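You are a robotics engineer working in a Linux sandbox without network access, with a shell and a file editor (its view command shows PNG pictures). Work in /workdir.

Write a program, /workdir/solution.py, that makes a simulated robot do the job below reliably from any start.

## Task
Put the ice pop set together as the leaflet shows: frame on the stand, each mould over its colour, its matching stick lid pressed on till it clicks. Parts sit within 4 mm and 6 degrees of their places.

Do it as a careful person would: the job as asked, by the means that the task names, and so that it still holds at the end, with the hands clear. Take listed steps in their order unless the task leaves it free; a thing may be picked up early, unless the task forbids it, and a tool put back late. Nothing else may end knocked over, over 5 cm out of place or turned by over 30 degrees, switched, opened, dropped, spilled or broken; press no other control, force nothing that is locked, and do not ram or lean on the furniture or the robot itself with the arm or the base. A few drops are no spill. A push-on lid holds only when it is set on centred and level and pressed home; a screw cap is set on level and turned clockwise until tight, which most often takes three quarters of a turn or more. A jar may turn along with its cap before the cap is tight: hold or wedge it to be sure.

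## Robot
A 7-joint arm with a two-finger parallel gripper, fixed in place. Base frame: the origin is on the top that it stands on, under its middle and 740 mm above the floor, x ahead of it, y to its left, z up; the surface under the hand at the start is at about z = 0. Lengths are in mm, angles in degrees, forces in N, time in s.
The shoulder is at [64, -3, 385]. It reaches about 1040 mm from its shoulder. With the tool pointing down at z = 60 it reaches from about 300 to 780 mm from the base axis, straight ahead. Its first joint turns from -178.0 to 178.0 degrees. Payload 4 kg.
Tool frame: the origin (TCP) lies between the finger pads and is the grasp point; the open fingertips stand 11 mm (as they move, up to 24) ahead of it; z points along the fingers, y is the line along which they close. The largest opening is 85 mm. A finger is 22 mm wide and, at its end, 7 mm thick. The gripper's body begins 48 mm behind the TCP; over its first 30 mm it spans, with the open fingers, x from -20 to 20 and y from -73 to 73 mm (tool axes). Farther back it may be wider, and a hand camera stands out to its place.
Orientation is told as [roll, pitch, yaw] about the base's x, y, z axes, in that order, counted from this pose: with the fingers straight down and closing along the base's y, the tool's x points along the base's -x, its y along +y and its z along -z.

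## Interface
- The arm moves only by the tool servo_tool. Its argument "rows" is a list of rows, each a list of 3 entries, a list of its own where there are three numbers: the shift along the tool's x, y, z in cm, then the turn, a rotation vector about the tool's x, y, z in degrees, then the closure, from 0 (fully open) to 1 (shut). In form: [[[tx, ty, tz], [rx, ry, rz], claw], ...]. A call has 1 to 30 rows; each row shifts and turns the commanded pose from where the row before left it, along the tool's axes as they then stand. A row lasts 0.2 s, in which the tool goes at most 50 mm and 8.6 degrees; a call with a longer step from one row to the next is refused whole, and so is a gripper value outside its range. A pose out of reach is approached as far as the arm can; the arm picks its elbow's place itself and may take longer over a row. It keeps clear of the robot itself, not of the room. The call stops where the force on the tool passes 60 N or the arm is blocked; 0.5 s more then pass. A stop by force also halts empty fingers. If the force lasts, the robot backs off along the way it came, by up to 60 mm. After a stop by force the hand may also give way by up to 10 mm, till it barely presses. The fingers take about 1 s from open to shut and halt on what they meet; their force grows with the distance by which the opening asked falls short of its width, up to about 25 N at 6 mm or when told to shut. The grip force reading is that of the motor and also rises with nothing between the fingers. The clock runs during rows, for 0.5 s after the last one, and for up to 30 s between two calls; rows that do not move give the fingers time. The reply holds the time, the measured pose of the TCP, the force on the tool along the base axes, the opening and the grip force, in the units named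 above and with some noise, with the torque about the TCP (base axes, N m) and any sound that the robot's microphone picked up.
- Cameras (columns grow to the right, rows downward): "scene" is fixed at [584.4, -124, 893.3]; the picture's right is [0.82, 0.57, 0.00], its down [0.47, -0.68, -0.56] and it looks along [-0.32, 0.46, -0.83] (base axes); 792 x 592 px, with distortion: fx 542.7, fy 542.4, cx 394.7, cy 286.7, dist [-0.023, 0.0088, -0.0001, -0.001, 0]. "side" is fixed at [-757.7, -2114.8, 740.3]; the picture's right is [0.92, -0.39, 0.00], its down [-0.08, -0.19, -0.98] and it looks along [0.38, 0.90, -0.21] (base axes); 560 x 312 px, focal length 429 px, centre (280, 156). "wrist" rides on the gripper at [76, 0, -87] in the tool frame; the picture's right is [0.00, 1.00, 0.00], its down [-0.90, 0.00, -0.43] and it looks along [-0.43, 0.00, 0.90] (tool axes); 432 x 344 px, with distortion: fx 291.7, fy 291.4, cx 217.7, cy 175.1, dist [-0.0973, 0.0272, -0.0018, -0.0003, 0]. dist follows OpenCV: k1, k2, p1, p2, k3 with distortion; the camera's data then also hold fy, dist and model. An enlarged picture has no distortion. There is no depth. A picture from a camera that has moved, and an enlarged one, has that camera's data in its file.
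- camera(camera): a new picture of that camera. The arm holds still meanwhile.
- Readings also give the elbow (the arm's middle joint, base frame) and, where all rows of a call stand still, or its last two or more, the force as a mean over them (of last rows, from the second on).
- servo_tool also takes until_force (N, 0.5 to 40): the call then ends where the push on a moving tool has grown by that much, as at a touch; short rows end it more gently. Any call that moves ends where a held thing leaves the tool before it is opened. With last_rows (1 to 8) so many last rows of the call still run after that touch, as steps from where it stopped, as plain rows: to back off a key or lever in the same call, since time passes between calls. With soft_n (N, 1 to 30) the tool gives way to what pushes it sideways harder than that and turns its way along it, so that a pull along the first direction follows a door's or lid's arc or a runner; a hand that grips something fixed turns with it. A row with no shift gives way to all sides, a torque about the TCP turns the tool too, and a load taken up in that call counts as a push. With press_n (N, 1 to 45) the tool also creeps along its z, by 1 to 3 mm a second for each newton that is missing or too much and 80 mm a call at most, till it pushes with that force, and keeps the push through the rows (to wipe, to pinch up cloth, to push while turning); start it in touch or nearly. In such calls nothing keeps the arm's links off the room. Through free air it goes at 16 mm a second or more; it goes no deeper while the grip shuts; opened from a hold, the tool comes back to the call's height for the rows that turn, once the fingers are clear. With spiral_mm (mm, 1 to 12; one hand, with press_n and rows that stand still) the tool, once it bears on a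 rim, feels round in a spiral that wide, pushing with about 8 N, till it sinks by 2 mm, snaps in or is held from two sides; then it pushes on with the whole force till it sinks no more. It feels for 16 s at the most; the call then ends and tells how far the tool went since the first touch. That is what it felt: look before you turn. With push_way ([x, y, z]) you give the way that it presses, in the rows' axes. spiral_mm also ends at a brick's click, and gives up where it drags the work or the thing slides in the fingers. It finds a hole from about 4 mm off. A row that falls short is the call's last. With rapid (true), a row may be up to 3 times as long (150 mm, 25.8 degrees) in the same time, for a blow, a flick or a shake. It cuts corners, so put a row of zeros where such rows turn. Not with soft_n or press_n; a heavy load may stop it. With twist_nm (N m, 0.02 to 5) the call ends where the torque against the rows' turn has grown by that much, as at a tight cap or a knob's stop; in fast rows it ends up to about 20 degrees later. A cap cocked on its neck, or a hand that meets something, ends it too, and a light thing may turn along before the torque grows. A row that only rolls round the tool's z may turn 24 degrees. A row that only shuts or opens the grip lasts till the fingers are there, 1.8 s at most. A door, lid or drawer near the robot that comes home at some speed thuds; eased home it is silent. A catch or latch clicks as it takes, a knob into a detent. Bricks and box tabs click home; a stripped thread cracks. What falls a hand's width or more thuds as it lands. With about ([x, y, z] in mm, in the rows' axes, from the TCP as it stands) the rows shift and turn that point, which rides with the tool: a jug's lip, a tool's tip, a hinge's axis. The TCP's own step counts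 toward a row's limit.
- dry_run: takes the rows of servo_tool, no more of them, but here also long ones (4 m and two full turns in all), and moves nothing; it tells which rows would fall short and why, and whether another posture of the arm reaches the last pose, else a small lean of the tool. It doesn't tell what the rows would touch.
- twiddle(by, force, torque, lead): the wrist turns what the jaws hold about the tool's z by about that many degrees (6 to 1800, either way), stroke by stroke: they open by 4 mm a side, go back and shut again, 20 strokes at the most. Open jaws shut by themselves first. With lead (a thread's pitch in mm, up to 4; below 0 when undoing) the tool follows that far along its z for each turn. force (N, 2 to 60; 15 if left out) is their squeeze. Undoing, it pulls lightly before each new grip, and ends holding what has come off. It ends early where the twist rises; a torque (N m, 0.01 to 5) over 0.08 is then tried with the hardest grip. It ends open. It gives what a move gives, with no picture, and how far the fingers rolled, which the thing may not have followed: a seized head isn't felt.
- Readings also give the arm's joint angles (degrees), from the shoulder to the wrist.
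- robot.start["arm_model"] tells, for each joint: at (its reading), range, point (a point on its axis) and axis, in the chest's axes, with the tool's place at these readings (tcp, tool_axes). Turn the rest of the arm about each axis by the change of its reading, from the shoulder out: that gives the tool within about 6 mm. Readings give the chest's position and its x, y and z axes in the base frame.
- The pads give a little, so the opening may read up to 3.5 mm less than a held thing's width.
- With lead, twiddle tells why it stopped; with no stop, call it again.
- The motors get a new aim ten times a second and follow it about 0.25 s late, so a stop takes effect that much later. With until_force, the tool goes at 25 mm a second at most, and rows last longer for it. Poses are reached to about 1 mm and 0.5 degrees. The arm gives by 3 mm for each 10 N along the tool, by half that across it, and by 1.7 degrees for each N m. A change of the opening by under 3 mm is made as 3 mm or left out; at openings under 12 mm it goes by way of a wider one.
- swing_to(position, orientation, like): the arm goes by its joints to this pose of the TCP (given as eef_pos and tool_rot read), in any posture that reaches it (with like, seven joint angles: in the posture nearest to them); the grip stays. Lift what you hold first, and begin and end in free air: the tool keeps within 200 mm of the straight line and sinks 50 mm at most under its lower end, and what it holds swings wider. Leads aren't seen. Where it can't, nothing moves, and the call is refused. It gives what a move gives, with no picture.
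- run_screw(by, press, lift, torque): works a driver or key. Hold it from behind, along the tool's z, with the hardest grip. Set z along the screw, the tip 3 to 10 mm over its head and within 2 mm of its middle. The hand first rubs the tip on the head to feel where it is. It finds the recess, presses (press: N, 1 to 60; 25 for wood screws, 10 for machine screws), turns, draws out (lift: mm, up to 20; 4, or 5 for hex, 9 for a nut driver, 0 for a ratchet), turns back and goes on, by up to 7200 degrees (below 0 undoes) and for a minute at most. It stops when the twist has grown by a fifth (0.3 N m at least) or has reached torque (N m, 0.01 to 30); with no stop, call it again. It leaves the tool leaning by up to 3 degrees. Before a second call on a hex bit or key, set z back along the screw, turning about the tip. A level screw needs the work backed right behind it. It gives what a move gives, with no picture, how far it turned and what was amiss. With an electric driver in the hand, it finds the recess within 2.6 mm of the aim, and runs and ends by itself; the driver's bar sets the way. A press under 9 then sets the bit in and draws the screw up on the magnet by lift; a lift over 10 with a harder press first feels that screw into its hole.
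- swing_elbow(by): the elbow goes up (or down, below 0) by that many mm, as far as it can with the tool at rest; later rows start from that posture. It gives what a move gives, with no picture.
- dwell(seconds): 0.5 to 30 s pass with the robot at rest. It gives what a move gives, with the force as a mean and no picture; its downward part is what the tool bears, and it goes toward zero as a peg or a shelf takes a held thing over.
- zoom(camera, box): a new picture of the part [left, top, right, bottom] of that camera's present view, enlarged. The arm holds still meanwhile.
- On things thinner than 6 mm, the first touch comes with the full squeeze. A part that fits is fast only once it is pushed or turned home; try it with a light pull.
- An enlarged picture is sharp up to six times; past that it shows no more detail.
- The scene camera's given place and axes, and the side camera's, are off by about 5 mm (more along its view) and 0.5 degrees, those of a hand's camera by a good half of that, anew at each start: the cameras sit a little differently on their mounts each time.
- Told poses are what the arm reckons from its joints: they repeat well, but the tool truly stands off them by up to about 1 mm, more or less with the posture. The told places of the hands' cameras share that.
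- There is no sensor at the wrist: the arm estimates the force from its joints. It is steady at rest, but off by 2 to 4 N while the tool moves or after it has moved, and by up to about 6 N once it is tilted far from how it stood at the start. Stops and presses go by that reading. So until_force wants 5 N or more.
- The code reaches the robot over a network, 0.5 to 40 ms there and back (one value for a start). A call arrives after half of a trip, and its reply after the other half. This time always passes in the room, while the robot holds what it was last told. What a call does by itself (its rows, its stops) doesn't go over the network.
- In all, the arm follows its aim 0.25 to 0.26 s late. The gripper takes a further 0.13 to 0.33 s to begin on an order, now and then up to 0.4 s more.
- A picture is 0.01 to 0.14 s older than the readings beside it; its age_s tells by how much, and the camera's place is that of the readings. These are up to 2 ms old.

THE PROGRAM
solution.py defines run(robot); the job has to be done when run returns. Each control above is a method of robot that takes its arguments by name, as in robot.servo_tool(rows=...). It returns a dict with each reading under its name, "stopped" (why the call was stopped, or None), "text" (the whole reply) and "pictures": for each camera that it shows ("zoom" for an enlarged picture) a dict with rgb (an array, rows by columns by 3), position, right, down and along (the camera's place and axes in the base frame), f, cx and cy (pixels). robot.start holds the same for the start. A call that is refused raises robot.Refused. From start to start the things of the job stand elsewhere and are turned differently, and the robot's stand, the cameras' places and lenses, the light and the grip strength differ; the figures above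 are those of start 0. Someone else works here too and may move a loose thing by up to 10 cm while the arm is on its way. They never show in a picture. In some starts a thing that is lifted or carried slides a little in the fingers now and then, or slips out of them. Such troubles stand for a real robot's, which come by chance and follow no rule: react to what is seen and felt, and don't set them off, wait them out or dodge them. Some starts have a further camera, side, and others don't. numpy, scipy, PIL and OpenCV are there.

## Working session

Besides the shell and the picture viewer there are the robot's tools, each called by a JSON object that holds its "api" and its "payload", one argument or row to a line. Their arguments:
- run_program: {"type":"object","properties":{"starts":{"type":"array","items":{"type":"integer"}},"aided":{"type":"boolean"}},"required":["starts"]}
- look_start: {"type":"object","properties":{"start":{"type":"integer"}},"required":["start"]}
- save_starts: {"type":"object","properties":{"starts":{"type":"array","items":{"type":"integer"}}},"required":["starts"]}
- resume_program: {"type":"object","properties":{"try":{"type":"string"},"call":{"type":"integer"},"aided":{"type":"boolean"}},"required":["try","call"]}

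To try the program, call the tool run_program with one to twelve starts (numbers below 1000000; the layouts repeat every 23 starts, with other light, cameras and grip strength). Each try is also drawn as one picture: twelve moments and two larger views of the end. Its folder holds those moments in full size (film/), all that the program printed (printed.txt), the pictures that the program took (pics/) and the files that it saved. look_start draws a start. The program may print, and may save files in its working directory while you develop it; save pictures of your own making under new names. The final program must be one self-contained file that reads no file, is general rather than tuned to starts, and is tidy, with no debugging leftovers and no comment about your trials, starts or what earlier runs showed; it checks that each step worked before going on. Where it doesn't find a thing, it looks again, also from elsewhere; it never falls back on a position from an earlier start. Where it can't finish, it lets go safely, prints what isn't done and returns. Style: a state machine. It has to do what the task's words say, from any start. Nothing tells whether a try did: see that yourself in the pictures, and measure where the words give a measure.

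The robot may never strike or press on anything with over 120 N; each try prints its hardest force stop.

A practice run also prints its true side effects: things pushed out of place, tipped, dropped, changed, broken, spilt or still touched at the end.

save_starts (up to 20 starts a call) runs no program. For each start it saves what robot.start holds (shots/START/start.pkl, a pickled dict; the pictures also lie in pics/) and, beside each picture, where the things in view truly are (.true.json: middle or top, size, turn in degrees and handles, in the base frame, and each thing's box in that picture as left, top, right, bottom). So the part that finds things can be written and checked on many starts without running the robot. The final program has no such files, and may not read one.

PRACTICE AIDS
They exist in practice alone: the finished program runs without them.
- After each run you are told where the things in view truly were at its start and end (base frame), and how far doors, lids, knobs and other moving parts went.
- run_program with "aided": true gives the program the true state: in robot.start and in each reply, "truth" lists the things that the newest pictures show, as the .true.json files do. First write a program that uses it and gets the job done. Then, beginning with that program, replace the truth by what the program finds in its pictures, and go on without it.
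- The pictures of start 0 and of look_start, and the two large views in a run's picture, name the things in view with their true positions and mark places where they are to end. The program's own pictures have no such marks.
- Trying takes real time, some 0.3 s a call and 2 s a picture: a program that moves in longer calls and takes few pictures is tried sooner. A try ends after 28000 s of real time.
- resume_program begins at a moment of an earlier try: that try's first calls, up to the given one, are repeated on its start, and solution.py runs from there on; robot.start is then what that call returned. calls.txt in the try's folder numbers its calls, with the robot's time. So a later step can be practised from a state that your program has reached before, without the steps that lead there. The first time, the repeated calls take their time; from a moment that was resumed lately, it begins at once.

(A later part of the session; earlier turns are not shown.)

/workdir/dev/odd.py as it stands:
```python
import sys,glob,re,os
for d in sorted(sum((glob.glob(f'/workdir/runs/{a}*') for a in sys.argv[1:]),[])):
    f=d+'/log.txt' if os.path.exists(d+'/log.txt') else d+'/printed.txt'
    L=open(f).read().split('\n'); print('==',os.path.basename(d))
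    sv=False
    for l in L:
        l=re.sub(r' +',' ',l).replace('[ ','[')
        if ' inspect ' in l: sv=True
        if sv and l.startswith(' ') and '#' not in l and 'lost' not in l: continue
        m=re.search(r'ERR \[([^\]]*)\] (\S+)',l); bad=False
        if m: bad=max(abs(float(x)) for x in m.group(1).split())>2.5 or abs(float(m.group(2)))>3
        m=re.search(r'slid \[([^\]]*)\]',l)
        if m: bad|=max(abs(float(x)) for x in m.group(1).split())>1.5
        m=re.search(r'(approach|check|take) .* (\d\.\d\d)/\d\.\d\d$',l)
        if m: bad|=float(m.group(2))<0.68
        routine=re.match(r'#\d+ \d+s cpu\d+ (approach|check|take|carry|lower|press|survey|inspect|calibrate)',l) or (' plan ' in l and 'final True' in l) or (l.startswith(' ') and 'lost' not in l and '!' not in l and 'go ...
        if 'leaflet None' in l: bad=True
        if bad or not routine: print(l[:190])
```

{"api": "run_program", "payload": {
  "starts": [0,1,6,9,10,21,22,7],
  "aided": true
}}

```text
start 0: the program ran to its end; ended at 1107 s after 938 calls; force stops 0; side effects: none; picture: runs/033_start0/film.png
truly, at the start (base frame, mm): white frame middle [455.0, 320.0, 34.0], turned -90.0 degrees; red pop mould middle [327.0, 703.0, 57.0], turned -78.0 degrees; orange pop mould middle [235.0, 512.0, 57.0], turned 136.0 degrees; yellow pop mould middle [415.0, 614.0, 57.0], turned 114.0 degrees; green pop mould middle [448.0, 789.0, 11.0], turned -9.0 degrees; blue pop mould middle [481.0, 707.0, 57.0], turned -123.0 degrees; purple pop mould middle [263.0, 709.0, 57.0], turned -65.0 degrees; red stick lid middle [295.0, 0.0, 66.0], turned -90.0 degrees; orange stick lid middle [445.0, 85.0, 66.0], turned -90.0 degrees; yellow stick lid middle [370.0,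 85.0, 66.0], turned -90.0 degrees; green stick lid middle [445.0, 0.0, 66.0], turned -90.0 degrees; blue stick lid middle [295.0, 85.0, 66.0], turned -90.0 degrees; purple stick lid middle [370.0, 0.0, 66.0], turned -90.0 degrees; steel stand middle [275.0, 320.0, 43.0], turned -90.0 degrees; grey prep board middle [350.0, 320.0, 36.0], turned -90.0 degrees; leaflet middle [644.0, 332.0, 133.0], turned -91.0 degrees
truly, at the end (base frame, mm): white frame middle [275.0, 320.0, 72.0], turned -90.0 degrees; red pop mould middle [311.0, 389.0, 65.0], turned -90.0 degrees; orange pop mould middle [311.0, 321.0, 65.0], turned 91.0 degrees; yellow pop mould middle [310.0, 252.0, 65.0], turned 90.0 degrees; green pop mould middle [241.0, 389.0, 65.0], turned 90.0 degrees; blue pop mould middle [239.0, 320.0, 65.0], turned -90.0 degrees; purple pop mould middle [239.0, 252.0, 65.0], turned -90.0 degrees; red stick lid middle [311.0, 389.0, 94.0], turned -91.0 degrees; orange stick lid middle [311.0, 321.0, 94.0], turned -90.0 degrees; yellow stick lid middle [310.0, 252.0, 94.0], turned -90.0 degrees; green stick lid middle [241.0, 389.0, 94.0], turned 90.0 degrees; blue stick lid middle [239.0, 320.0, 94.0], turned -89.0 degrees; purple stick lid middle [239.0, 252.0, 94.0], turned -90.0 degrees; steel stand middle [275.0, 320.0, 43.0], turned -90.0 degrees; grey prep board middle [350.0, 320.0, 36.0], turned -90.0 degrees; leaflet middle [644.0, 332.0, 133.0], turned -91.0 degrees
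Not done: purple mould, purple lid

start 1: the program ran to its end; ended at 1052 s after 914 calls; force stops 1, the hardest at 60 N; side effects: none; picture: runs/033_start1/film.png
truly, at the start (base frame, mm): white frame middle [455.0, 220.0, 34.0], turned -90.0 degrees; red pop mould middle [592.0, 547.0, 11.0], turned 100.0 degrees; orange pop mould middle [277.0, 380.0, 57.0], turned 122.0 degrees; yellow pop mould middle [521.0, 481.0, 57.0], turned 66.0 degrees; green pop mould middle [369.0, 611.0, 57.0], turned -172.0 degrees; blue pop mould middle [339.0, 499.0, 57.0], turned 120.0 degrees; purple pop mould middle [256.0, 600.0, 57.0], turned 110.0 degrees; red stick lid middle [295.0, -100.0, 66.0], turned -90.0 degrees; orange stick lid middle [445.0, -15.0, 66.0], turned -90.0 degrees; yellow stick lid middle [370.0, -15.0, 66.0], turned -90.0 degrees; green stick lid middle [445.0, -100.0, 66.0], turned -90.0 degrees; blue stick lid middle [295.0, -15.0, 66.0], turned -90.0 degrees; purple stick lid middle [370.0, -100.0, 66.0], turned -90.0 degrees; grey prep board middle [350.0, 220.0, 36.0], turned -90.0 degrees; leaflet middle [665.0, 276.0, 133.0], turned -90.0 degrees; steel stand middle [275.0, 220.0, 43.0], turned -90.0 degrees
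truly, at the end (base frame, mm): white frame middle [275.0, 221.0, 72.0], turned -90.0 degrees; red pop mould middle [311.0, 287.0, 65.0], turned 90.0 degrees; orange pop mould middle [311.0, 220.0, 65.0], turned 90.0 degrees; yellow pop mould middle [312.0, 152.0, 65.0], turned 89.0 degrees; green pop mould middle [239.0, 288.0, 65.0], turned -90.0 degrees; blue pop mould middle [240.0, 222.0, 65.0], turned -90.0 degrees; purple pop mould middle [240.0, 153.0, 65.0], turned 90.0 degrees; red stick lid middle [311.0, 287.0, 94.0], turned 90.0 degrees; orange stick lid middle [311.0, 220.0, 94.0], turned 90.0 degrees; yellow stick lid middle [312.0, 152.0, 94.0], turned 90.0 degrees; green stick lid middle [485.0, 341.0, 33.0], turned 120.0 degrees; blue stick lid middle [240.0, 222.0, 94.0], turned -91.0 degrees; purple stick lid middle [240.0, 153.0, 94.0], turned -90.0 degrees; steel stand middle [275.0, 220.0, 43.0], turned -90.0 degrees; grey prep board middle [350.0, 220.0, 36.0], turned -90.0 degrees; leaflet middle [665.0, 276.0, 133.0], turned -90.0 degrees
Not done: green lid

start 6: the program ran to its end; ended at 686 s after 572 calls; force stops 0; side effects: none; picture: runs/033_start6/film.png
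truly, at the start (base frame, mm): white frame middle [619.0, 46.0, 34.0], turned -135.0 degrees; red pop mould middle [725.0, 272.0, 57.0], turned -135.0 degrees; orange pop mould middle [603.0, 393.0, 57.0], turned 62.0 degrees; yellow pop mould middle [635.0, 269.0, 57.0], turned 35.0 degrees; green pop mould middle [788.0, 433.0, 57.0], turned 29.0 degrees; blue pop mould middle [964.0, 189.0, 11.0], turned 58.0 degrees; purple pop mould middle [672.0, 325.0, 57.0], turned -135.0 degrees; red stick lid middle [279.0, -67.0, 66.0], turned -135.0 degrees; orange stick lid middle [445.0, -113.0, 66.0], turned -135.0 degrees; yellow stick lid middle [392.0, -60.0, 66.0], turned -135.0 degrees; green stick lid middle [385.0, -173.0, 66.0], turned -135.0 degrees; blue stick lid middle [339.0, -7.0, 66.0], turned -135.0 degrees; purple stick lid middle [332.0, -120.0, 66.0], turned -135.0 degrees; leaflet middle [713.0, -146.0, 133.0], turned -133.0 degrees; grey prep board middle [544.0, 120.0, 36.0], turned -135.0 degrees; steel stand middle [491.0, 173.0, 43.0], turned -135.0 degrees
truly, at the end (base frame, mm): white frame middle [492.0, 173.0, 72.0], turned -135.0 degrees; red pop mould middle [566.0, 194.0, 65.0], turned -135.0 degrees; orange pop mould middle [518.0, 146.0, 65.0], turned -136.0 degrees; yellow pop mould middle [470.0, 99.0, 65.0], turned 44.0 degrees; green pop mould middle [514.0, 248.0, 65.0], turned 45.0 degrees; blue pop mould middle [466.0, 198.0, 65.0], turned -136.0 degrees; purple pop mould middle [419.0, 150.0, 65.0], turned -135.0 degrees; red stick lid middle [566.0, 194.0, 94.0], turned -135.0 degrees; orange stick lid middle [518.0, 146.0, 94.0], turned -135.0 degrees; yellow stick lid middle [470.0, 99.0, 94.0], turned -135.0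 degrees; green stick lid middle [514.0, 248.0, 94.0], turned -135.0 degrees; blue stick lid middle [466.0, 198.0, 94.0], turned -135.0 degrees; purple stick lid middle [419.0, 150.0, 94.0], turned -136.0 degrees; steel stand middle [492.0, 173.0, 43.0], turned -135.0 degrees; grey prep board middle [545.0, 120.0, 36.0], turned -135.0 degrees
The ice pop set is put together.

start 9: the program ran to its end; ended at 868 s after 704 calls; force stops 0; side effects: none; picture: runs/033_start9/film.png
truly, at the start (base frame, mm): white frame middle [455.0, 320.0, 34.0], turned -90.0 degrees; red pop mould middle [311.0, 706.0, 57.0], turned 56.0 degrees; orange pop mould middle [244.0, 683.0, 57.0], turned -45.0 degrees; yellow pop mould middle [608.0, 542.0, 11.0], turned 82.0 degrees; green pop mould middle [336.0, 618.0, 57.0], turned 77.0 degrees; blue pop mould middle [422.0, 790.0, 11.0], turned 174.0 degrees; purple pop mould middle [204.0, 550.0, 57.0], turned -67.0 degrees; red stick lid middle [295.0, 0.0, 66.0], turned -90.0 degrees; orange stick lid middle [445.0, 85.0, 66.0], turned -90.0 degrees; yellow stick lid middle [370.0, 85.0, 66.0], turned -90.0 degrees; green stick lid middle [445.0, 0.0, 66.0], turned -90.0 degrees; blue stick lid middle [295.0, 85.0, 66.0], turned -90.0 degrees; purple stick lid middle [370.0, 0.0, 66.0], turned -90.0 degrees; leaflet middle [660.0, 261.0, 133.0], turned -91.0 degrees; grey prep board middle [350.0, 320.0, 36.0], turned -90.0 degrees; steel stand middle [275.0, 320.0, 43.0], turned -90.0 degrees
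truly, at the end (base frame, mm): white frame middle [275.0, 321.0, 72.0], turned -90.0 degrees; red pop mould middle [312.0, 389.0, 65.0], turned 90.0 degrees; orange pop mould middle [311.0, 319.0, 65.0], turned 90.0 degrees; yellow pop mould middle [312.0, 252.0, 65.0], turned 90.0 degrees; green pop mould middle [238.0, 388.0, 65.0], turned 90.0 degrees; blue pop mould middle [239.0, 321.0, 65.0], turned 90.0 degrees; purple pop mould middle [240.0, 252.0, 65.0], turned -90.0 degrees; red stick lid middle [312.0, 389.0, 94.0], turned -89.0 degrees; orange stick lid middle [311.0, 319.0, 94.0], turned -90.0 degrees; yellow stick lid middle [312.0, 252.0, 94.0], turned -90.0 degrees; green stick lid middle [238.0, 388.0, 94.0], turned 89.0 degrees; blue stick lid middle [239.0, 321.0, 94.0], turned -90.0 degrees; purple stick lid middle [240.0, 252.0, 94.0], turned -90.0 degrees; steel stand middle [275.0, 320.0, 43.0], turned -90.0 degrees; grey prep board middle [350.0, 320.0, 36.0], turned -90.0 degrees; leaflet middle [660.0, 261.0, 133.0], turned -91.0 degrees
The ice pop set is put together.

start 10: the program ran to its end; ended at 725 s after 599 calls; force stops 0; side effects: none; picture: runs/033_start10/film.png
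truly, at the start (base frame, mm): white frame middle [455.0, 320.0, 34.0], turned -90.0 degrees; red pop mould middle [481.0, 580.0, 57.0], turned -97.0 degrees; orange pop mould middle [227.0, 550.0, 57.0], turned -20.0 degrees; yellow pop mould middle [333.0, 636.0, 57.0], turned 108.0 degrees; green pop mould middle [427.0, 790.0, 11.0], turned -169.0 degrees; blue pop mould middle [591.0, 647.0, 11.0], turned 82.0 degrees; purple pop mould middle [226.0, 697.0, 57.0], turned -44.0 degrees; red stick lid middle [295.0, 0.0, 66.0], turned -90.0 degrees; orange stick lid middle [445.0, 85.0, 66.0], turned -90.0 degrees; yellow stick lid middle [370.0, 85.0, 66.0], turned -90.0 degrees; green stick lid middle [445.0, 0.0, 66.0], turned -90.0 degrees; blue stick lid middle [295.0, 85.0, 66.0], turned -90.0 degrees; purple stick lid middle [370.0, 0.0, 66.0], turned -90.0 degrees; steel stand middle [275.0, 320.0, 43.0], turned -90.0 degrees; grey prep board middle [350.0, 320.0, 36.0], turned -90.0 degrees; leaflet middle [660.0, 321.0, 133.0], turned -90.0 degrees
truly, at the end (base frame, mm): white frame middle [275.0, 321.0, 72.0], turned -90.0 degrees; red pop mould middle [311.0, 389.0, 65.0], turned -90.0 degrees; orange pop mould middle [311.0, 322.0, 65.0], turned -90.0 degrees; yellow pop mould middle [311.0, 253.0, 65.0], turned 90.0 degrees; green pop mould middle [238.0, 389.0, 65.0], turned -89.0 degrees; blue pop mould middle [239.0, 321.0, 65.0], turned 90.0 degrees; purple pop mould middle [240.0, 253.0, 65.0], turned -89.0 degrees; red stick lid middle [311.0, 389.0, 94.0], turned -89.0 degrees; orange stick lid middle [311.0, 322.0, 94.0], turned -89.0 degrees; yellow stick lid middle [311.0, 253.0, 94.0], turned -90.0 degrees; green stick lid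 middle [238.0, 389.0, 94.0], turned 91.0 degrees; blue stick lid middle [239.0, 321.0, 94.0], turned -89.0 degrees; purple stick lid middle [240.0, 253.0, 94.0], turned 91.0 degrees; steel stand middle [275.0, 320.0, 43.0], turned -90.0 degrees; grey prep board middle [350.0, 320.0, 36.0], turned -90.0 degrees; leaflet middle [660.0, 321.0, 133.0], turned -90.0 degrees
The ice pop set is put together.

start 21: the program ran to its end; ended at 611 s after 516 calls; force stops 0; side effects: none; picture: runs/033_start21/film.png
truly, at the start (base frame, mm): white frame middle [455.0, 270.0, 34.0], turned -90.0 degrees; red pop mould middle [445.0, 748.0, 11.0], turned -168.0 degrees; orange pop mould middle [243.0, 620.0, 57.0], turned -179.0 degrees; yellow pop mould middle [378.0, 547.0, 57.0], turned 17.0 degrees; green pop mould middle [354.0, 679.0, 57.0], turned -14.0 degrees; blue pop mould middle [305.0, 433.0, 57.0], turned -161.0 degrees; purple pop mould middle [249.0, 527.0, 57.0], turned 170.0 degrees; red stick lid middle [295.0, -50.0, 66.0], turned -90.0 degrees; orange stick lid middle [445.0, 35.0, 66.0], turned -90.0 degrees; yellow stick lid middle [370.0, 35.0, 66.0], turned -90.0 degrees; green stick lid middle [445.0, -50.0, 66.0], turned -90.0 degrees; blue stick lid middle [295.0, 35.0, 66.0], turned -90.0 degrees; purple stick lid middle [370.0, -50.0, 66.0], turned -90.0 degrees; leaflet middle [647.0, 245.0, 133.0], turned -91.0 degrees; grey prep board middle [350.0, 270.0, 36.0], turned -90.0 degrees; steel stand middle [275.0, 270.0, 43.0], turned -90.0 degrees
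truly, at the end (base frame, mm): white frame middle [276.0, 270.0, 72.0], turned -90.0 degrees; red pop mould middle [311.0, 338.0, 65.0], turned 90.0 degrees; orange pop mould middle [312.0, 271.0, 65.0], turned -90.0 degrees; yellow pop mould middle [310.0, 203.0, 65.0], turned 90.0 degrees; green pop mould middle [241.0, 338.0, 65.0], turned -90.0 degrees; blue pop mould middle [240.0, 269.0, 65.0], turned -90.0 degrees; purple pop mould middle [239.0, 203.0, 65.0], turned -90.0 degrees; red stick lid middle [311.0, 338.0, 94.0], turned -90.0 degrees; orange stick lid middle [312.0, 271.0, 94.0], turned -90.0 degrees; yellow stick lid middle [310.0, 203.0, 94.0], turned -90.0 degrees; green stick lid middle [241.0, 338.0, 94.0], turned 90.0 degrees; blue stick lid middle [240.0, 269.0, 94.0], turned -90.0 degrees; purple stick lid middle [239.0, 203.0, 94.0], turned 90.0 degrees; steel stand middle [275.0, 270.0, 43.0], turned -90.0 degrees; grey prep board middle [350.0, 270.0, 36.0], turned -90.0 degrees; leaflet middle [647.0, 245.0, 133.0], turned -91.0 degrees
The ice pop set is put together.

start 22: the program ran to its end; ended at 367 s after 370 calls; force stops 0; side effects: none; picture: runs/033_start22/film.png
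truly, at the start (base frame, mm): white frame middle [455.0, 370.0, 34.0], turned -90.0 degrees; red pop mould middle [303.0, 536.0, 57.0], turned 92.0 degrees; orange pop mould middle [209.0, 530.0, 57.0], turned -160.0 degrees; yellow pop mould middle [497.0, 601.0, 57.0], turned 51.0 degrees; green pop mould middle [421.0, 768.0, 57.0], turned -90.0 degrees; blue pop mould middle [495.0, 666.0, 57.0], turned -162.0 degrees; purple pop mould middle [237.0, 598.0, 57.0], turned -13.0 degrees; red stick lid middle [295.0, 50.0, 66.0], turned -90.0 degrees; orange stick lid middle [445.0, 135.0, 66.0], turned -90.0 degrees; yellow stick lid middle [370.0, 135.0, 66.0], turned -90.0 degrees; green stick lid middle [445.0, 50.0, 66.0], turned -90.0 degrees; blue stick lid middle [295.0, 135.0, 66.0], turned -90.0 degrees; purple stick lid middle [370.0, 50.0, 66.0], turned -90.0 degrees; steel stand middle [275.0, 370.0, 43.0], turned -90.0 degrees; grey prep board middle [350.0, 370.0, 36.0], turned -90.0 degrees; leaflet middle [652.0, 399.0, 133.0], turned -87.0 degrees
truly, at the end (base frame, mm): white frame middle [275.0, 371.0, 72.0], turned -90.0 degrees; red pop mould middle [311.0, 439.0, 65.0], turned 90.0 degrees; orange pop mould middle [311.0, 371.0, 65.0], turned -90.0 degrees; yellow pop mould middle [310.0, 302.0, 65.0], turned 90.0 degrees; green pop mould middle [239.0, 439.0, 65.0], turned -90.0 degrees; blue pop mould middle [239.0, 370.0, 65.0], turned -90.0 degrees; purple pop mould middle [239.0, 303.0, 65.0], turned 90.0 degrees; red stick lid middle [311.0, 439.0, 94.0], turned -89.0 degrees; orange stick lid middle [311.0, 371.0, 94.0], turned -90.0 degrees; yellow stick lid middle [310.0, 302.0, 94.0], turned -90.0 degrees; green stick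 lid middle [239.0, 439.0, 94.0], turned -90.0 degrees; blue stick lid middle [239.0, 370.0, 94.0], turned -89.0 degrees; purple stick lid middle [239.0, 303.0, 94.0], turned -90.0 degrees; steel stand middle [275.0, 370.0, 43.0], turned -90.0 degrees; grey prep board middle [350.0, 370.0, 36.0], turned -90.0 degrees; leaflet middle [652.0, 399.0, 133.0], turned -87.0 degrees
The ice pop set is put together.

start 7: the program ran to its end; ended at 729 s after 658 calls; force stops 0; side effects: none; picture: runs/033_start7/film.png
truly, at the start (base frame, mm): white frame middle [455.0, 370.0, 34.0], turned -90.0 degrees; red pop mould middle [370.0, 605.0, 57.0], turned -90.0 degrees; orange pop mould middle [259.0, 690.0, 57.0], turned -120.0 degrees; yellow pop mould middle [466.0, 760.0, 57.0], turned 22.0 degrees; green pop mould middle [345.0, 774.0, 57.0], turned 165.0 degrees; blue pop mould middle [502.0, 681.0, 57.0], turned -146.0 degrees; purple pop mould middle [205.0, 539.0, 57.0], turned 130.0 degrees; red stick lid middle [295.0, 50.0, 66.0], turned -90.0 degrees; orange stick lid middle [445.0, 135.0, 66.0], turned -90.0 degrees; yellow stick lid middle [370.0, 135.0, 66.0], turned -90.0 degrees; green stick lid middle [445.0, 50.0, 66.0], turned -90.0 degrees; blue stick lid middle [295.0, 135.0, 66.0], turned -90.0 degrees; purple stick lid middle [370.0, 50.0, 66.0], turned -90.0 degrees; grey prep board middle [350.0, 370.0, 36.0], turned -90.0 degrees; steel stand middle [275.0, 370.0, 43.0], turned -90.0 degrees; leaflet middle [663.0, 392.0, 133.0], turned -90.0 degrees
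truly, at the end (base frame, mm): white frame middle [276.0, 369.0, 72.0], turned -90.0 degrees; red pop mould middle [313.0, 436.0, 65.0], turned -90.0 degrees; orange pop mould middle [312.0, 370.0, 65.0], turned 90.0 degrees; yellow pop mould middle [311.0, 302.0, 65.0], turned 91.0 degrees; green pop mould middle [240.0, 437.0, 65.0], turned 90.0 degrees; blue pop mould middle [240.0, 369.0, 65.0], turned -90.0 degrees; purple pop mould middle [238.0, 300.0, 65.0], turned 90.0 degrees; red stick lid middle [313.0, 436.0, 94.0], turned 90.0 degrees; orange stick lid middle [312.0, 370.0, 94.0], turned -90.0 degrees; yellow stick lid middle [311.0, 302.0, 94.0], turned -90.0 degrees; green stick lid middle [240.0, 437.0, 94.0], turned -90.0 degrees; blue stick lid middle [240.0, 369.0, 94.0], turned -90.0 degrees; purple stick lid middle [238.0, 300.0, 94.0], turned 90.0 degrees; steel stand middle [275.0, 370.0, 43.0], turned -90.0 degrees; grey prep board middle [350.0, 370.0, 36.0], turned -90.0 degrees
The ice pop set is put together.
```

```bash
cd /workdir; ls runs | tail -20; python dev/odd.py 033_start0 | cut -c1-220 | head -120
```

```text
029_start14
029_start15
029_start16
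029_start17
029_start18
029_start19
029_start20
030_start18
031_start19
032_start3
032_start6
032_start8
033_start0
033_start1
033_start10
033_start21
033_start22
033_start6
033_start7
033_start9
== 033_start0
shift at set()
carry: INJECTED drop of frame at row 2 of 8
#57 60s cpu0 review stand [275.1 320.5 22.2 0. -0. -90.1] true [275.0, 320.0, 43.0] frame lost
#69 74s cpu2 choose frame [396.5 326.7 33.8] y89.6 t0.1 ERR [-0.5 -0.3 -0.2] -0.4 tilt 0 0.56/0.99 0.60/0.93 0.95/0.99
carry: INJECTED drop of orange mould at row 2 of 11
#127 131s cpu1 review stand [274.6 320.2 22.2 -0. -0. -90.2] true [275.0, 320.0, 43.0] frame [274.9 318.9 71.4] y89.6 t0.3 ERR [-0.1 -1.1 -0.6] -0.4 tilt 0
#139 142s cpu1 choose orange mould [234.8 510.1 56. ] y135.2 t0.2 ERR [-0.2 0.1 -1. ] -0.8 tilt 0 0.85/1.00 0.59/1.00 0.82/1.00
#211 216s cpu0 carry slid [1.5 -0.1 -4.9 -0. -0.4 -0. ] [240.3 319.3 125. ] y89.7 t0.5 ERR [0.3 -0.7 -1. ] -0.3 tilt 2 0.92/0.65
 #214 ! stopped in row 2: it sank and bears again, or is held from two sides; the commanded pose is now the measured one {'the tool went since the first touch': [1.1, -4.3, -42.0]} [241.0, 3
 #217 ! FORCED drag green mould [448. 788.4 11.3] y170.5 t89.0 ERR [-0. -0.6 0.3] -0.5 tilt 89
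#226 246s cpu0 drag green mould tool [363. 760. 69.] axis [0.29 0.58 -0.76]
#239 262s cpu1 choose green mould [376.8 786.7 10.9] y170.6 t89.0 ERR [-0.2 0.7 -0.1] -0.4 tilt 89 0.85/1.00 0.74/1.00 0.78/1.00
#240 262s cpu8 plan green mould w44 lean135 open66 c203 final False [404. 477. 24.]
#258 297s cpu2 plan green mould w44 lean40 open66 c76 final False [425. 440. 14.]
#273 324s cpu4 carry slid [-2.4 -0.2 0.3 -0.1 -3. 0.1] [427.9 436.2 114.8] y29.8 t3.3 ERR [0.9 -1.8 -1.2] -0.2 tilt 4 0.82/0.84 0.08/0.96
carry: INJECTED drop of green mould at row 5 of 13
#297 350s cpu2 review stand [274.6 320.2 22.2 -0. -0. -90.2] true [275.0, 320.0, 43.0] frame [274.8 319.1 72. ] y89.9 t0.1 ERR [-1.2 0.1 -0. ] -0.1 tilt 0
#309 361s cpu1 choose green mould [455.1 429.5 25. ] y101.4 t88.9 ERR [-0.9 0.5 0. ] -0.6 tilt 89 0.86/1.00 0.70/1.00 0.85/1.00
#310 361s cpu3 plan green mould w42 lean60 open64 c113 final False [425. 440. 14.]
carry: INJECTED drop of orange lid at row 2 of 12
#390 454s cpu1 review stand [274.6 320.2 22.2 -0. -0. -90.2] true [275.0, 320.0, 43.0] frame [274.7 319.2 72.1] y89.7 t0.1 ERR [-0.3 -0.8 0.1] -0.3 tilt 0
#402 465s cpu1 choose orange lid [442.4 85.2 65.7] y91.0 t0.0 ERR [0.4 0.2 -0.3] 0.0 tilt 0 0.19/1.00 0.24/0.53 0.90/1.00
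carry: INJECTED drop of blue lid at row 9 of 12
 #487 gone {'purple lid'}
#487 552s cpu1 review stand [274.6 320.2 22.2 -0. -0. -90.2] true [275.0, 320.0, 43.0] frame [274.7 320.6 72.2] y90.0 t0.1 ERR [-0.3 -0.4 0.2] -0.0 tilt 0
#525 592s cpu2 choose purple lid lost 0.37/0.74 0.37/0.74
#563 634s cpu3 choose purple lid lost 0.29/1.00 0.31/1.00 0.49/0.93
#575 646s cpu1 choose blue lid [249.7 298.2 112. ] y90.7 t8.8 ERR [-0.3 1.2 -1. ] 0.7 tilt 8 0.25/0.79 0.18/0.76 0.18/0.88
carry: INJECTED drop of green lid at row 26 of 30
#617 691s cpu1 review stand [274.6 320.2 22.2 -0. -0. -90.2] true [275.0, 320.0, 43.0] frame [275.7 320.2 72.1] y89.8 t0.2 ERR [0.7 -0.8 0.1] -0.2 tilt 0
#630 701s cpu1 choose green lid [369.8 558.7 46.9] y94.0 t124.5 ERR [-0.2 0.7 -0.1] 0.0 tilt 124 0.43/0.47 0.22/1.00 0.00/0.00
#631 701s cpu5 plan green lid w12 lean105 open34 c222 final False [419. 451. 29.]
#649 730s cpu1 plan green lid w26 lean75 open62 c122 final False [445. -0. 80.]
#654 736s cpu0 approach [426.6 438.8 32.5] y-149.9 t106.9 ERR [-0.4 -0.2 -0.5] 0.1 tilt 107 0.59/0.94
#658 740s cpu0 take w25.8 bias [0. 0. -0. 0. 0. 0.] 0.37/0.47
 #667 ! twisted [-102.6, 101.8, -55.7, 134.9, -26.1, -0.5, 149.5] [-38.1, -401.0, 303.9]
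 #682 ! stopped in row 12: the held thing left the tool; the commanded pose is now the measured one {'heard': 'thud'} [380.5, 258.6, 256.3] [-0.5, 1.9, 0.4] 0.0
 #682 ! move off [140.2 -131.5 -0.5] 55.7 joints [15.0, 28.5, -33.7, 105.0, 19.6, 52.5, -24.0] F [-0.5 1.9 0.4]
carry: stopped in row 12: the held thing left the tool
#689 782s cpu1 review stand [274.6 320.2 22.2 -0. -0. -90.2] true [275.0, 320.0, 43.0] frame [274.9 320.4 72.2] y89.8 t0.2 ERR [-0.1 -0.6 0.2] -0.2 tilt 0
#701 794s cpu1 choose green lid [363.8 266.3 37.7] y-178.3 t110.8 ERR [-0.2 0.3 -0.3] -0.3 tilt 110 0.00/0.47 0.46/1.00 0.58/1.00
#702 794s cpu6 plan green lid w12 lean145 open26 c248 final False [419. 451. 29.]
 #720 ! twisted [-6.0, 81.6, -68.3, 85.9, 43.2, 45.6, 63.5] [471.9, -53.0, 452.0]
#724 830s cpu1 plan green lid w26 lean75 open62 c122 final False [445. -0. 80.]
#728 836s cpu0 approach [425.1 438.7 32.7] y-150.2 t107.0 ERR [0.1 -0.3 -0.3] -0.2 tilt 107 0.59/1.00
#732 841s cpu0 take w25.8 bias [0. 0. -0. 0. 0. 0.] 0.40/0.47
 #741 ! twisted [-102.0, 100.9, -55.1, 134.6, 63.2, -0.9, 59.9] [-34.0, -402.9, 309.8]
 purple mould lost
 purple lid lost
 #777 ! twisted [-65.4, 94.6, -91.4, 128.5, 50.3, 51.1, 27.5] [224.0, -387.0, 357.0]
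 #792 ! twisted [40.4, 59.7, -80.5, 125.9, 65.7, 85.5, 1.2] [341.1, 225.1, 603.0]
 #797 ! twisted [-12.1, 75.4, -93.3, 121.2, 61.5, 70.7, 15.3] [454.2, -97.1, 497.0]
 #823 ! twisted [-85.5, 59.1, -138.3, 122.4, 39.7, 85.7, 5.6] [71.1, -358.8, 605.1]
 #840 ! twisted [-2.2, 57.4, -87.1, 128.9, 64.8, 68.3, -51.8] [410.0, -25.0, 616.8]
#852 993s cpu11 choose purple mould lost 0.34/1.00 0.34/1.00 0.43/1.00
 #865 ! twisted [39.7, 60.5, -81.5, 126.0, 65.9, 86.2, 1.0] [345.9, 224.0, 598.0]
 #870 ! twisted [-12.1, 76.6, -94.4, 121.3, 62.4, 72.0, 14.8] [455.9, -96.9, 489.1]
 #896 ! twisted [-86.0, 59.2, -138.3, 122.8, 39.7, 85.3, 5.7] [67.9, -360.0, 604.0]
 #913 ! twisted [-2.7, 57.5, -87.0, 128.8, 64.9, 67.9, -51.7] [410.1, -28.0, 616.1]
 #921 ! twisted [28.9, 65.9, -85.2, 123.4, 68.6, 93.3, 0.8] [399.1, 173.9, 563.2]
#927 1090s cpu10 choose purple mould lost 0.31/1.00 0.39/1.00 0.23/1.00
 purple mould lost
 purple lid lost
Not done: purple mould, purple lid
dry 65s
```

```bash
cd /workdir; python dev/odd.py 033_start1 | cut -c1-220 | head -120
```

```text
== 033_start1
shift at set()
carry: INJECTED drop of frame at row 6 of 9
#57 63s cpu0 review stand [275.1 220.5 21.8 0. 0. -89.9] true [275.0, 220.0, 43.0] frame lost
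#69 74s cpu3 choose frame [284.9 227.9 63. ] y90.1 t29.5 ERR [-0.1 -0.1 -0. ] 0.1 tilt 30 0.88/1.00 0.88/1.00 0.24/0.98
 #69 ! FORCED drag frame [284.9 227.9 63. ] y90.1 t29.5 ERR [-0.1 -0.1 -0. ] 0.1 tilt 30
#77 89s cpu0 drag frame tool [285. 198. 142.] axis [-0. 0.01 -1. ]
#90 101s cpu3 choose frame [281.9 227.8 62. ] y90.1 t28.5 ERR [0.9 -0.2 0. ] 0.1 tilt 29 0.89/0.98 0.89/0.98 0.34/0.94
carry: INJECTED drop of yellow mould at row 6 of 15
#129 142s cpu1 review stand [274.8 220. 21.9 0. 0.1 -89.9] true [275.0, 220.0, 43.0] frame [275.3 220.5 72.2] y89.9 t0.1 ERR [0.3 0.5 0.2] -0.1 tilt 0
#141 153s cpu1 choose yellow mould [437.8 340.4 25.2] y-171.8 t88.9 ERR [-0.2 0.4 0.2] 0.2 tilt 89 0.93/1.00 0.76/1.00 0.91/1.00
 #141 ! FORCED drag yellow mould [437.8 340.4 25.2] y-171.8 t88.9 ERR [-0.2 0.4 0.2] 0.2 tilt 89
#149 169s cpu0 drag yellow mould tool [455. 314. 102.] axis [-0. -0. -1.]
#162 180s cpu1 choose yellow mould [455.8 310.5 25.2] y-171.5 t89.0 ERR [-0.2 0.5 0.2] 0.5 tilt 89 0.90/1.00 0.72/1.00 0.89/1.00
#163 180s cpu2 plan yellow mould w44 lean50 open66 c76 final False [425. 341. 14.]
#221 248s cpu9 plan red mould w42 lean105 open64 c197 final False [464. 378. 24.]
 #225 ! MOVED red pop mould [592.0, 547.0, 11.0] y100.0 t89 -> [657.0, 569.0, 11.0] y99.0 t89
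 #225 gone {'red mould'}
#225 262s cpu0 approach lost 0.00/1.00
#238 273s cpu1 choose red mould [661.4 570.2 11.2] y99.4 t89.0 ERR [0.4 0.2 0.2] 0.4 tilt 89 0.85/1.00 0.68/1.00 0.86/1.00
#239 273s cpu9 plan red mould w44 lean135 open66 c199 final False [464. 378. 24.]
#254 305s cpu3 carry slid [-0.5 0.2 3.9 0.1 2.5 -0.1] [487. 339.5 76.9] y30.5 t86.6 ERR [-0. -0.5 -2.1] 0.5 tilt 86 0.85/0.43 0.01/1.00
#259 310s cpu2 plan red mould w44 lean50 open66 c80 final False [425. 341. 14.]
#273 338s cpu4 carry slid [0.8 0.2 -0.2 -0.1 -1.7 0.1] [424.5 340.4 112.7] y60.0 t1.8 ERR [0.5 -0.6 -0.3] -0.0 tilt 0 0.90/0.87 0.00/1.00
 #326 ! {'heard': 'thud'} [323.6, 424.7, 211.6] [0.7, 0.9, 0.0] 38.2
carry: INJECTED drop of blue mould at row 2 of 13
#335 402s cpu1 review stand [274.8 220. 21.9 0. 0.1 -89.9] true [275.0, 220.0, 43.0] frame [274.9 220.5 72.2] y90.0 t0.2 ERR [-0.1 0.5 0.2] 0.0 tilt 0
#347 413s cpu1 choose blue mould [294.6 402.5 25.2] y-95.4 t88.9 ERR [0.6 0.5 0.2] 0.6 tilt 89 0.87/1.00 0.70/1.00 0.85/1.00
 #347 ! FORCED drag blue mould [294.6 402.5 25.2] y-95.4 t88.9 ERR [0.6 0.5 0.2] 0.6 tilt 89
#355 431s cpu0 drag blue mould tool [221. 402. 102.] axis [0. 0. -1.]
#368 444s cpu1 choose blue mould [228.7 402.4 25.2] y-95.7 t89.0 ERR [-0.3 0.4 0.2] 0.3 tilt 89 0.87/1.00 0.72/0.99 0.86/1.00
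#369 444s cpu2 plan blue mould w44 lean50 open66 c80 final False [425. 341. 14.]
carry: INJECTED drop of green mould at row 10 of 14
#426 518s cpu1 review stand [274.8 220. 21.9 0. 0.1 -89.9] true [275.0, 220.0, 43.0] frame [275.7 221. 72.2] y89.9 t0.2 ERR [0.7 1. 0.2] -0.1 tilt 0
#438 532s cpu1 choose green mould [263.9 331. 108.4] y81.6 t0.1 ERR [0.9 0. -0.6] 0.6 tilt 0 0.86/1.00 0.62/1.00 0.86/1.00
carry: INJECTED drop of orange lid at row 2 of 28
#499 605s cpu1 review stand [274.8 220. 21.9 0. 0.1 -89.9] true [275.0, 220.0, 43.0] frame [275.7 220.6 72.2] y90.0 t0.2 ERR [0.7 0.6 0.2] -0.0 tilt 0
 #510 ! stopped in row 7: the force on the tool passed its limit at 60 N (the readings are from after the stop); the commanded pose is now the measured one {'the wrist leant on something, up
 #510 ! move off [-1.7 0.4 2. ] 0.4 joints [8.4, 72.3, 36.0, 45.2, -26.0, 109.2, 35.1] F [0.9 0.1 -0.1]
choose: stopped in row 7: the force on the tool passed its limit at 60 N (the readings are from after the stop)
 #511 ! {'the wrist leant on something, up to 10 N': '', 'stops so far': '1, the hardest at 60 N'} [542.8, -28.7, 178.1] [1.0, -1.2, -2.3] 85.3
 #513 ! {'stops so far': '1, the hardest at 60 N'} [210.5, 239.3, 348.4] [1.0, -0.8, -1.0] 85.3
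 #516 ! {'stops so far': '1, the hardest at 60 N'} [318.0, 110.8, 334.2] [-1.2, -0.2, -1.5] 85.3
#517 626s cpu1 review stand [274.8 220. 21.9 0. 0.1 -89.9] true [275.0, 220.0, 43.0] frame [275.6 221.4 72.2] y90.0 t0.2 ERR [0.6 1.4 0.2] 0.0 tilt 0
 #519 ! {'stops so far': '1, the hardest at 60 N'} [379.5, -3.0, 321.4] [-1.0, -0.1, -0.2] 85.3
 #522 ! {'stops so far': '1, the hardest at 60 N'} [413.3, 25.4, 186.1] [-0.3, -0.9, 0.9] 85.3
 #525 ! {'stops so far': '1, the hardest at 60 N'} [445.8, -63.2, 187.8] [-0.7, -0.6, -1.4] 85.3
 #528 ! {'stops so far': '1, the hardest at 60 N'} [497.9, -14.4, 188.1] [0.7, -1.8, -0.4] 85.3
#529 634s cpu1 choose orange lid [445.6 -15. 65.9] y96.1 t0.0 ERR [0.6 0. -0.1] 0.1 tilt 0 0.19/1.00 0.11/1.00 0.92/1.00
 #532 ! {'stops so far': '1, the hardest at 60 N'} [445.9, -15.1, 153.8] [1.7, 0.2, -1.8] 33.8
 #534 ! {'stops so far': '1, the hardest at 60 N'} [445.1, -15.3, 144.0] [0.3, -0.3, -1.3] 33.8
 #535 ! {'stops so far': '1, the hardest at 60 N'} [445.2, -14.9, 108.4] [0.4, 0.2, 1.6] 33.8
 #536 ! {'stops so far': '1, the hardest at 60 N'} [445.2, -14.9, 108.4] [0.4, 0.4, 1.8] 11.9
 #539 ! {'stops so far': '1, the hardest at 60 N'} [444.8, -14.5, 224.9] [-0.1, -0.4, -2.5] 11.9
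 #540 ! {'stops so far': '1, the hardest at 60 N'} [311.5, 220.3, 223.5] [2.3, -1.4, 0.7] 11.9
 #541 ! {'stops so far': '1, the hardest at 60 N'} [311.3, 219.7, 208.1] [0.6, 0.6, 0.2] 11.9
 #543 ! {'stops so far': '1, the hardest at 60 N'} [311.2, 219.7, 203.4] [1.7, 1.0, 1.1] 11.9
 #544 ! stopped in row 15: the force on the tool changed by as much as was asked; the commanded pose now lies on the row's line, as far along as the tool got {'stops so far': '1, the hardest
 #545 ! {'stops so far': '1, the hardest at 60 N'} [311.5, 219.9, 137.4] [-1.0, -1.1, 6.4] 11.9
 #546 ! {'stops so far': '1, the hardest at 60 N'} [311.9, 220.0, 137.5] [-1.6, -1.2, 12.2] 11.9
 #547 ! {'stops so far': '1, the hardest at 60 N'} [312.2, 220.2, 137.3] [-2.0, -1.9, 16.5] 11.9
 #549 ! {'stops so far': '1, the hardest at 60 N'} [311.7, 219.4, 136.8] [-0.4, -0.3, 1.0] 11.9
 #550 ! {'stops so far': '1, the hardest at 60 N'} [311.7, 219.4, 136.7] [-0.3, -0.2, 0.3] 20.9
 #551 ! {'stops so far': '1, the hardest at 60 N'} [311.9, 219.4, 187.1] [-0.5, -1.7, -1.6] 20.9
 #555 ! {'stops so far': '1, the hardest at 60 N'} [295.7, -100.9, 169.2] [2.5, 1.6, -1.7] 33.5
 #556 ! {'stops so far': '1, the hardest at 60 N'} [295.2, -99.7, 153.4] [-0.1, 0.1, 0.8] 33.5
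 #558 ! {'stops so far': '1, the hardest at 60 N'} [295.0, -99.7, 143.5] [1.6, 0.0, 0.1] 33.5
 #559 ! {'stops so far': '1, the hardest at 60 N'} [294.7, -99.8, 108.4] [-1.3, 1.0, -0.6] 33.5
 #560 ! {'stops so far': '1, the hardest at 60 N'} [295.7, -99.0, 108.5] [-1.8, 1.7, -0.7] 11.9
 #563 ! {'stops so far': '1, the hardest at 60 N'} [294.8, -99.9, 224.6] [1.0, -1.2, -1.2] 11.9
 #564 ! {'stops so far': '1, the hardest at 60 N'} [311.7, 287.1, 224.8] [1.4, -2.4, -0.1] 11.9
 #565 ! {'stops so far': '1, the hardest at 60 N'} [311.6, 287.0, 208.8] [1.5, -0.8, -1.1] 11.9
 #567 ! {'stops so far': '1, the hardest at 60 N'} [311.4, 287.1, 204.8] [1.0, 0.3, 1.5] 11.9
 #568 ! stopped in row 16: the force on the tool changed by as much as was asked; the commanded pose now lies on the row's line, as far along as the tool got {'stops so far': '1, the hardest
 #569 ! {'stops so far': '1, the hardest at 60 N'} [311.9, 287.8, 137.7] [0.7, -1.2, 5.9] 11.9
 #570 ! {'stops so far': '1, the hardest at 60 N'} [312.0, 287.8, 137.6] [0.2, -2.0, 10.6] 11.9
 #571 ! {'stops so far': '1, the hardest at 60 N'} [312.1, 287.9, 137.5] [-0.5, -2.8, 15.3] 11.9
 #573 ! {'stops so far': '1, the hardest at 60 N'} [311.5, 286.7, 136.5] [1.7, 0.3, 0.5] 11.9
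 #574 ! {'stops so far': '1, the hardest at 60 N'} [311.5, 286.7, 136.5] [1.9, 0.5, 0.0] 20.9
 #575 ! {'stops so far': '1, the hardest at 60 N'} [311.3, 287.0, 187.5] [0.4, -1.1, -1.5] 20.9
 #579 ! {'stops so far': '1, the hardest at 60 N'} [369.8, -103.2, 171.6] [0.9, 1.4, -0.3] 33.5
 #580 ! {'stops so far': '1, the hardest at 60 N'} [370.0, -102.4, 155.6] [1.3, 0.0, -0.1] 33.5
 #582 ! {'stops so far': '1, the hardest at 60 N'} [369.6, -102.6, 145.8] [0.6, 0.7, 0.8] 33.5
 #583 ! {'stops so far': '1, the hardest at 60 N'} [369.9, -101.8, 111.3] [-0.5, 0.4, 0.9] 33.5
 #584 ! {'stops so far': '1, the hardest at 60 N'} [369.8, -101.9, 111.2] [-0.6, 0.5, 0.9] 11.9
 #586 ! {'heard': 'thud', 'stops so far': '1, the hardest at 60 N'} [330.3, 66.0, 227.5] [0.5, -0.9, -0.6] 25.6
 #587 ! {'stops so far': '1, the hardest at 60 N'} [330.4, 65.6, 227.5] [0.6, -1.1, -0.6] 25.6
 #588 ! {'stops so far': '1, the hardest at 60 N'} [330.3, 65.6, 227.5] [0.5, -1.1, -0.5] 0.0
carry: INJECTED drop of purple lid at row 13 of 29
 #589 ! {'stops so far': '1, the hardest at 60 N'} [330.4, 65.6, 227.4] [0.6, -1.1, -0.7] 10.1
 #591 ! {'stops so far': '1, the hardest at 60 N'} [211.2, 238.9, 351.4] [2.5, -2.0, -0.2] 85.3
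 #594 ! {'stops so far': '1, the hardest at 60 N'} [293.8, 62.1, 313.2] [0.0, 0.5, -1.5] 85.3
#595 716s cpu1 review stand [274.8 220. 21.9 0. 0.1 -89.9] true [275.0, 220.0, 43.0] frame [275.7 220.9 72.2] y90.0 t0.0 ERR [0.7 0.9 0.2] -0.0 tilt 0
 #597 ! {'stops so far': '1, the hardest at 60 N'} [362.4, 8.9, 319.8] [0.6, 0.2, -1.4] 85.3
 #600 ! {'stops so far': '1, the hardest at 60 N'} [411.2, 61.1, 186.6] [0.4, -1.7, -1.4] 85.3
 #603 ! {'stops so far': '1, the hardest at 60 N'} [348.8, 133.8, 187.1] [0.5, -0.1, 0.6] 85.3
 #606 ! {'stops so far': '1, the hardest at 60 N'} [437.8, 198.1, 161.8] [-1.4, -0.8, -0.7] 85.3
#607 724s cpu1 choose purple lid [400.9 107.6 32.9] y-144.7 t107.0 ERR [0.9 -0.4 -0.1] 0.3 tilt 107 0.78/1.00 0.00/0.76 0.78/1.00
 #607 ! FORCED drag purple lid [400.9 107.6 32.9] y-144.7 t107.0 ERR [0.9 -0.4 -0.1] 0.3 tilt 107
 #608 ! {'stops so far': '1, the hardest at 60 N'} [437.8, 198.0, 162.0] [-0.9, -0.6, -0.5] 0.0
 #610 ! {'stops so far': '1, the hardest at 60 N'} [391.9, 119.8, 161.8] [0.6, 1.7, -1.9] 0.0
 #611 ! {'stops so far': '1, the hardest at 60 N'} [392.2, 120.3, 106.1] [0.9, 1.0, 0.8] 0.0
 #612 ! {'stops so far': '1, the hardest at 60 N'} [392.1, 120.3, 71.6] [1.5, -0.7, 0.5] 0.0
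 #613 ! stopped in row 3: the force on the tool changed by as much as was asked; the commanded pose now lies on the row's line, as far along as the tool got {'stops so far': '1, the hardest 
 #614 ! {'stops so far': '1, the hardest at 60 N'} [458.0, 144.3, 53.9] [-2.3, 0.4, -1.0] 0.0
 #615 ! {'stops so far': '1, the hardest at 60 N'} [458.1, 144.5, 99.3] [1.4, -0.3, -2.9] 0.0
#615 740s cpu0 drag purple lid tool [458. 144. 99.] axis [0. -0.01 -1. ]
 #617 ! {'stops so far': '1, the hardest at 60 N'} [458.4, 144.1, 163.7] [1.6, -0.4, -3.3] 49.0
 #618 ! {'stops so far': '1, the hardest at 60 N'} [398.2, 84.8, 324.5] [0.3, 0.1, -2.1] 85.3
 #621 ! {'stops so far': '1, the hardest at 60 N'} [401.6, 112.2, 195.6] [0.5, -1.6, -2.2] 85.3
 #624 ! {'stops so far': '1, the hardest at 60 N'} [383.7, 160.5, 187.0] [0.0, -1.4, 0.2] 85.3
 #627 ! {'stops so far': '1, the hardest at 60 N'} [354.5, 132.0, 187.7] [-0.5, 0.0, 0.1] 85.3
#628 751s cpu1 choose purple lid [405. 108.9 32.9] y-138.8 t107.1 ERR [1. -0.1 -0.1] 0.2 tilt 107 0.19/0.91 0.85/1.00 0.84/1.00
#629 751s cpu7 plan purple lid w12 lean90 open34 c216 final False [474. 334. 29.]
 #631 ! {'stops so far': '1, the hardest at 60 N'} [409.6, 104.5, 156.0] [-1.3, 2.1, 1.4] 34.6
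 #632 ! {'stops so far': '1, the hardest at 60 N'} [408.4, 103.9, 92.2] [-0.5, -0.1, 0.8] 34.6
 #634 ! {'stops so far': '1, the hardest at 60 N'} [408.6, 105.4, 83.5] [1.0, 1.5, 1.2] 34.6
 #635 ! {'stops so far': '1, the hardest at 60 N'} [408.2, 104.9, 47.9] [-0.1, -0.5, 2.0] 34.6
 #636 ! {'stops so far': '1, the hardest at 60 N'} [408.1, 104.9, 47.9] [-0.4, -0.5, 2.1] 11.5
 #639 ! {'stops so far': '1, the hardest at 60 N'} [408.2, 105.4, 64.0] [-0.4, 0.2, -0.3] 11.5Traceback (most recent call last):
  File "/workdir/dev/odd.py", line 18, in <module>
    if bad or not routine: print(l[:190])
                           ~~~~~^^^^^^^^^
BrokenPipeError: [Errno 32] Broken pipe
```

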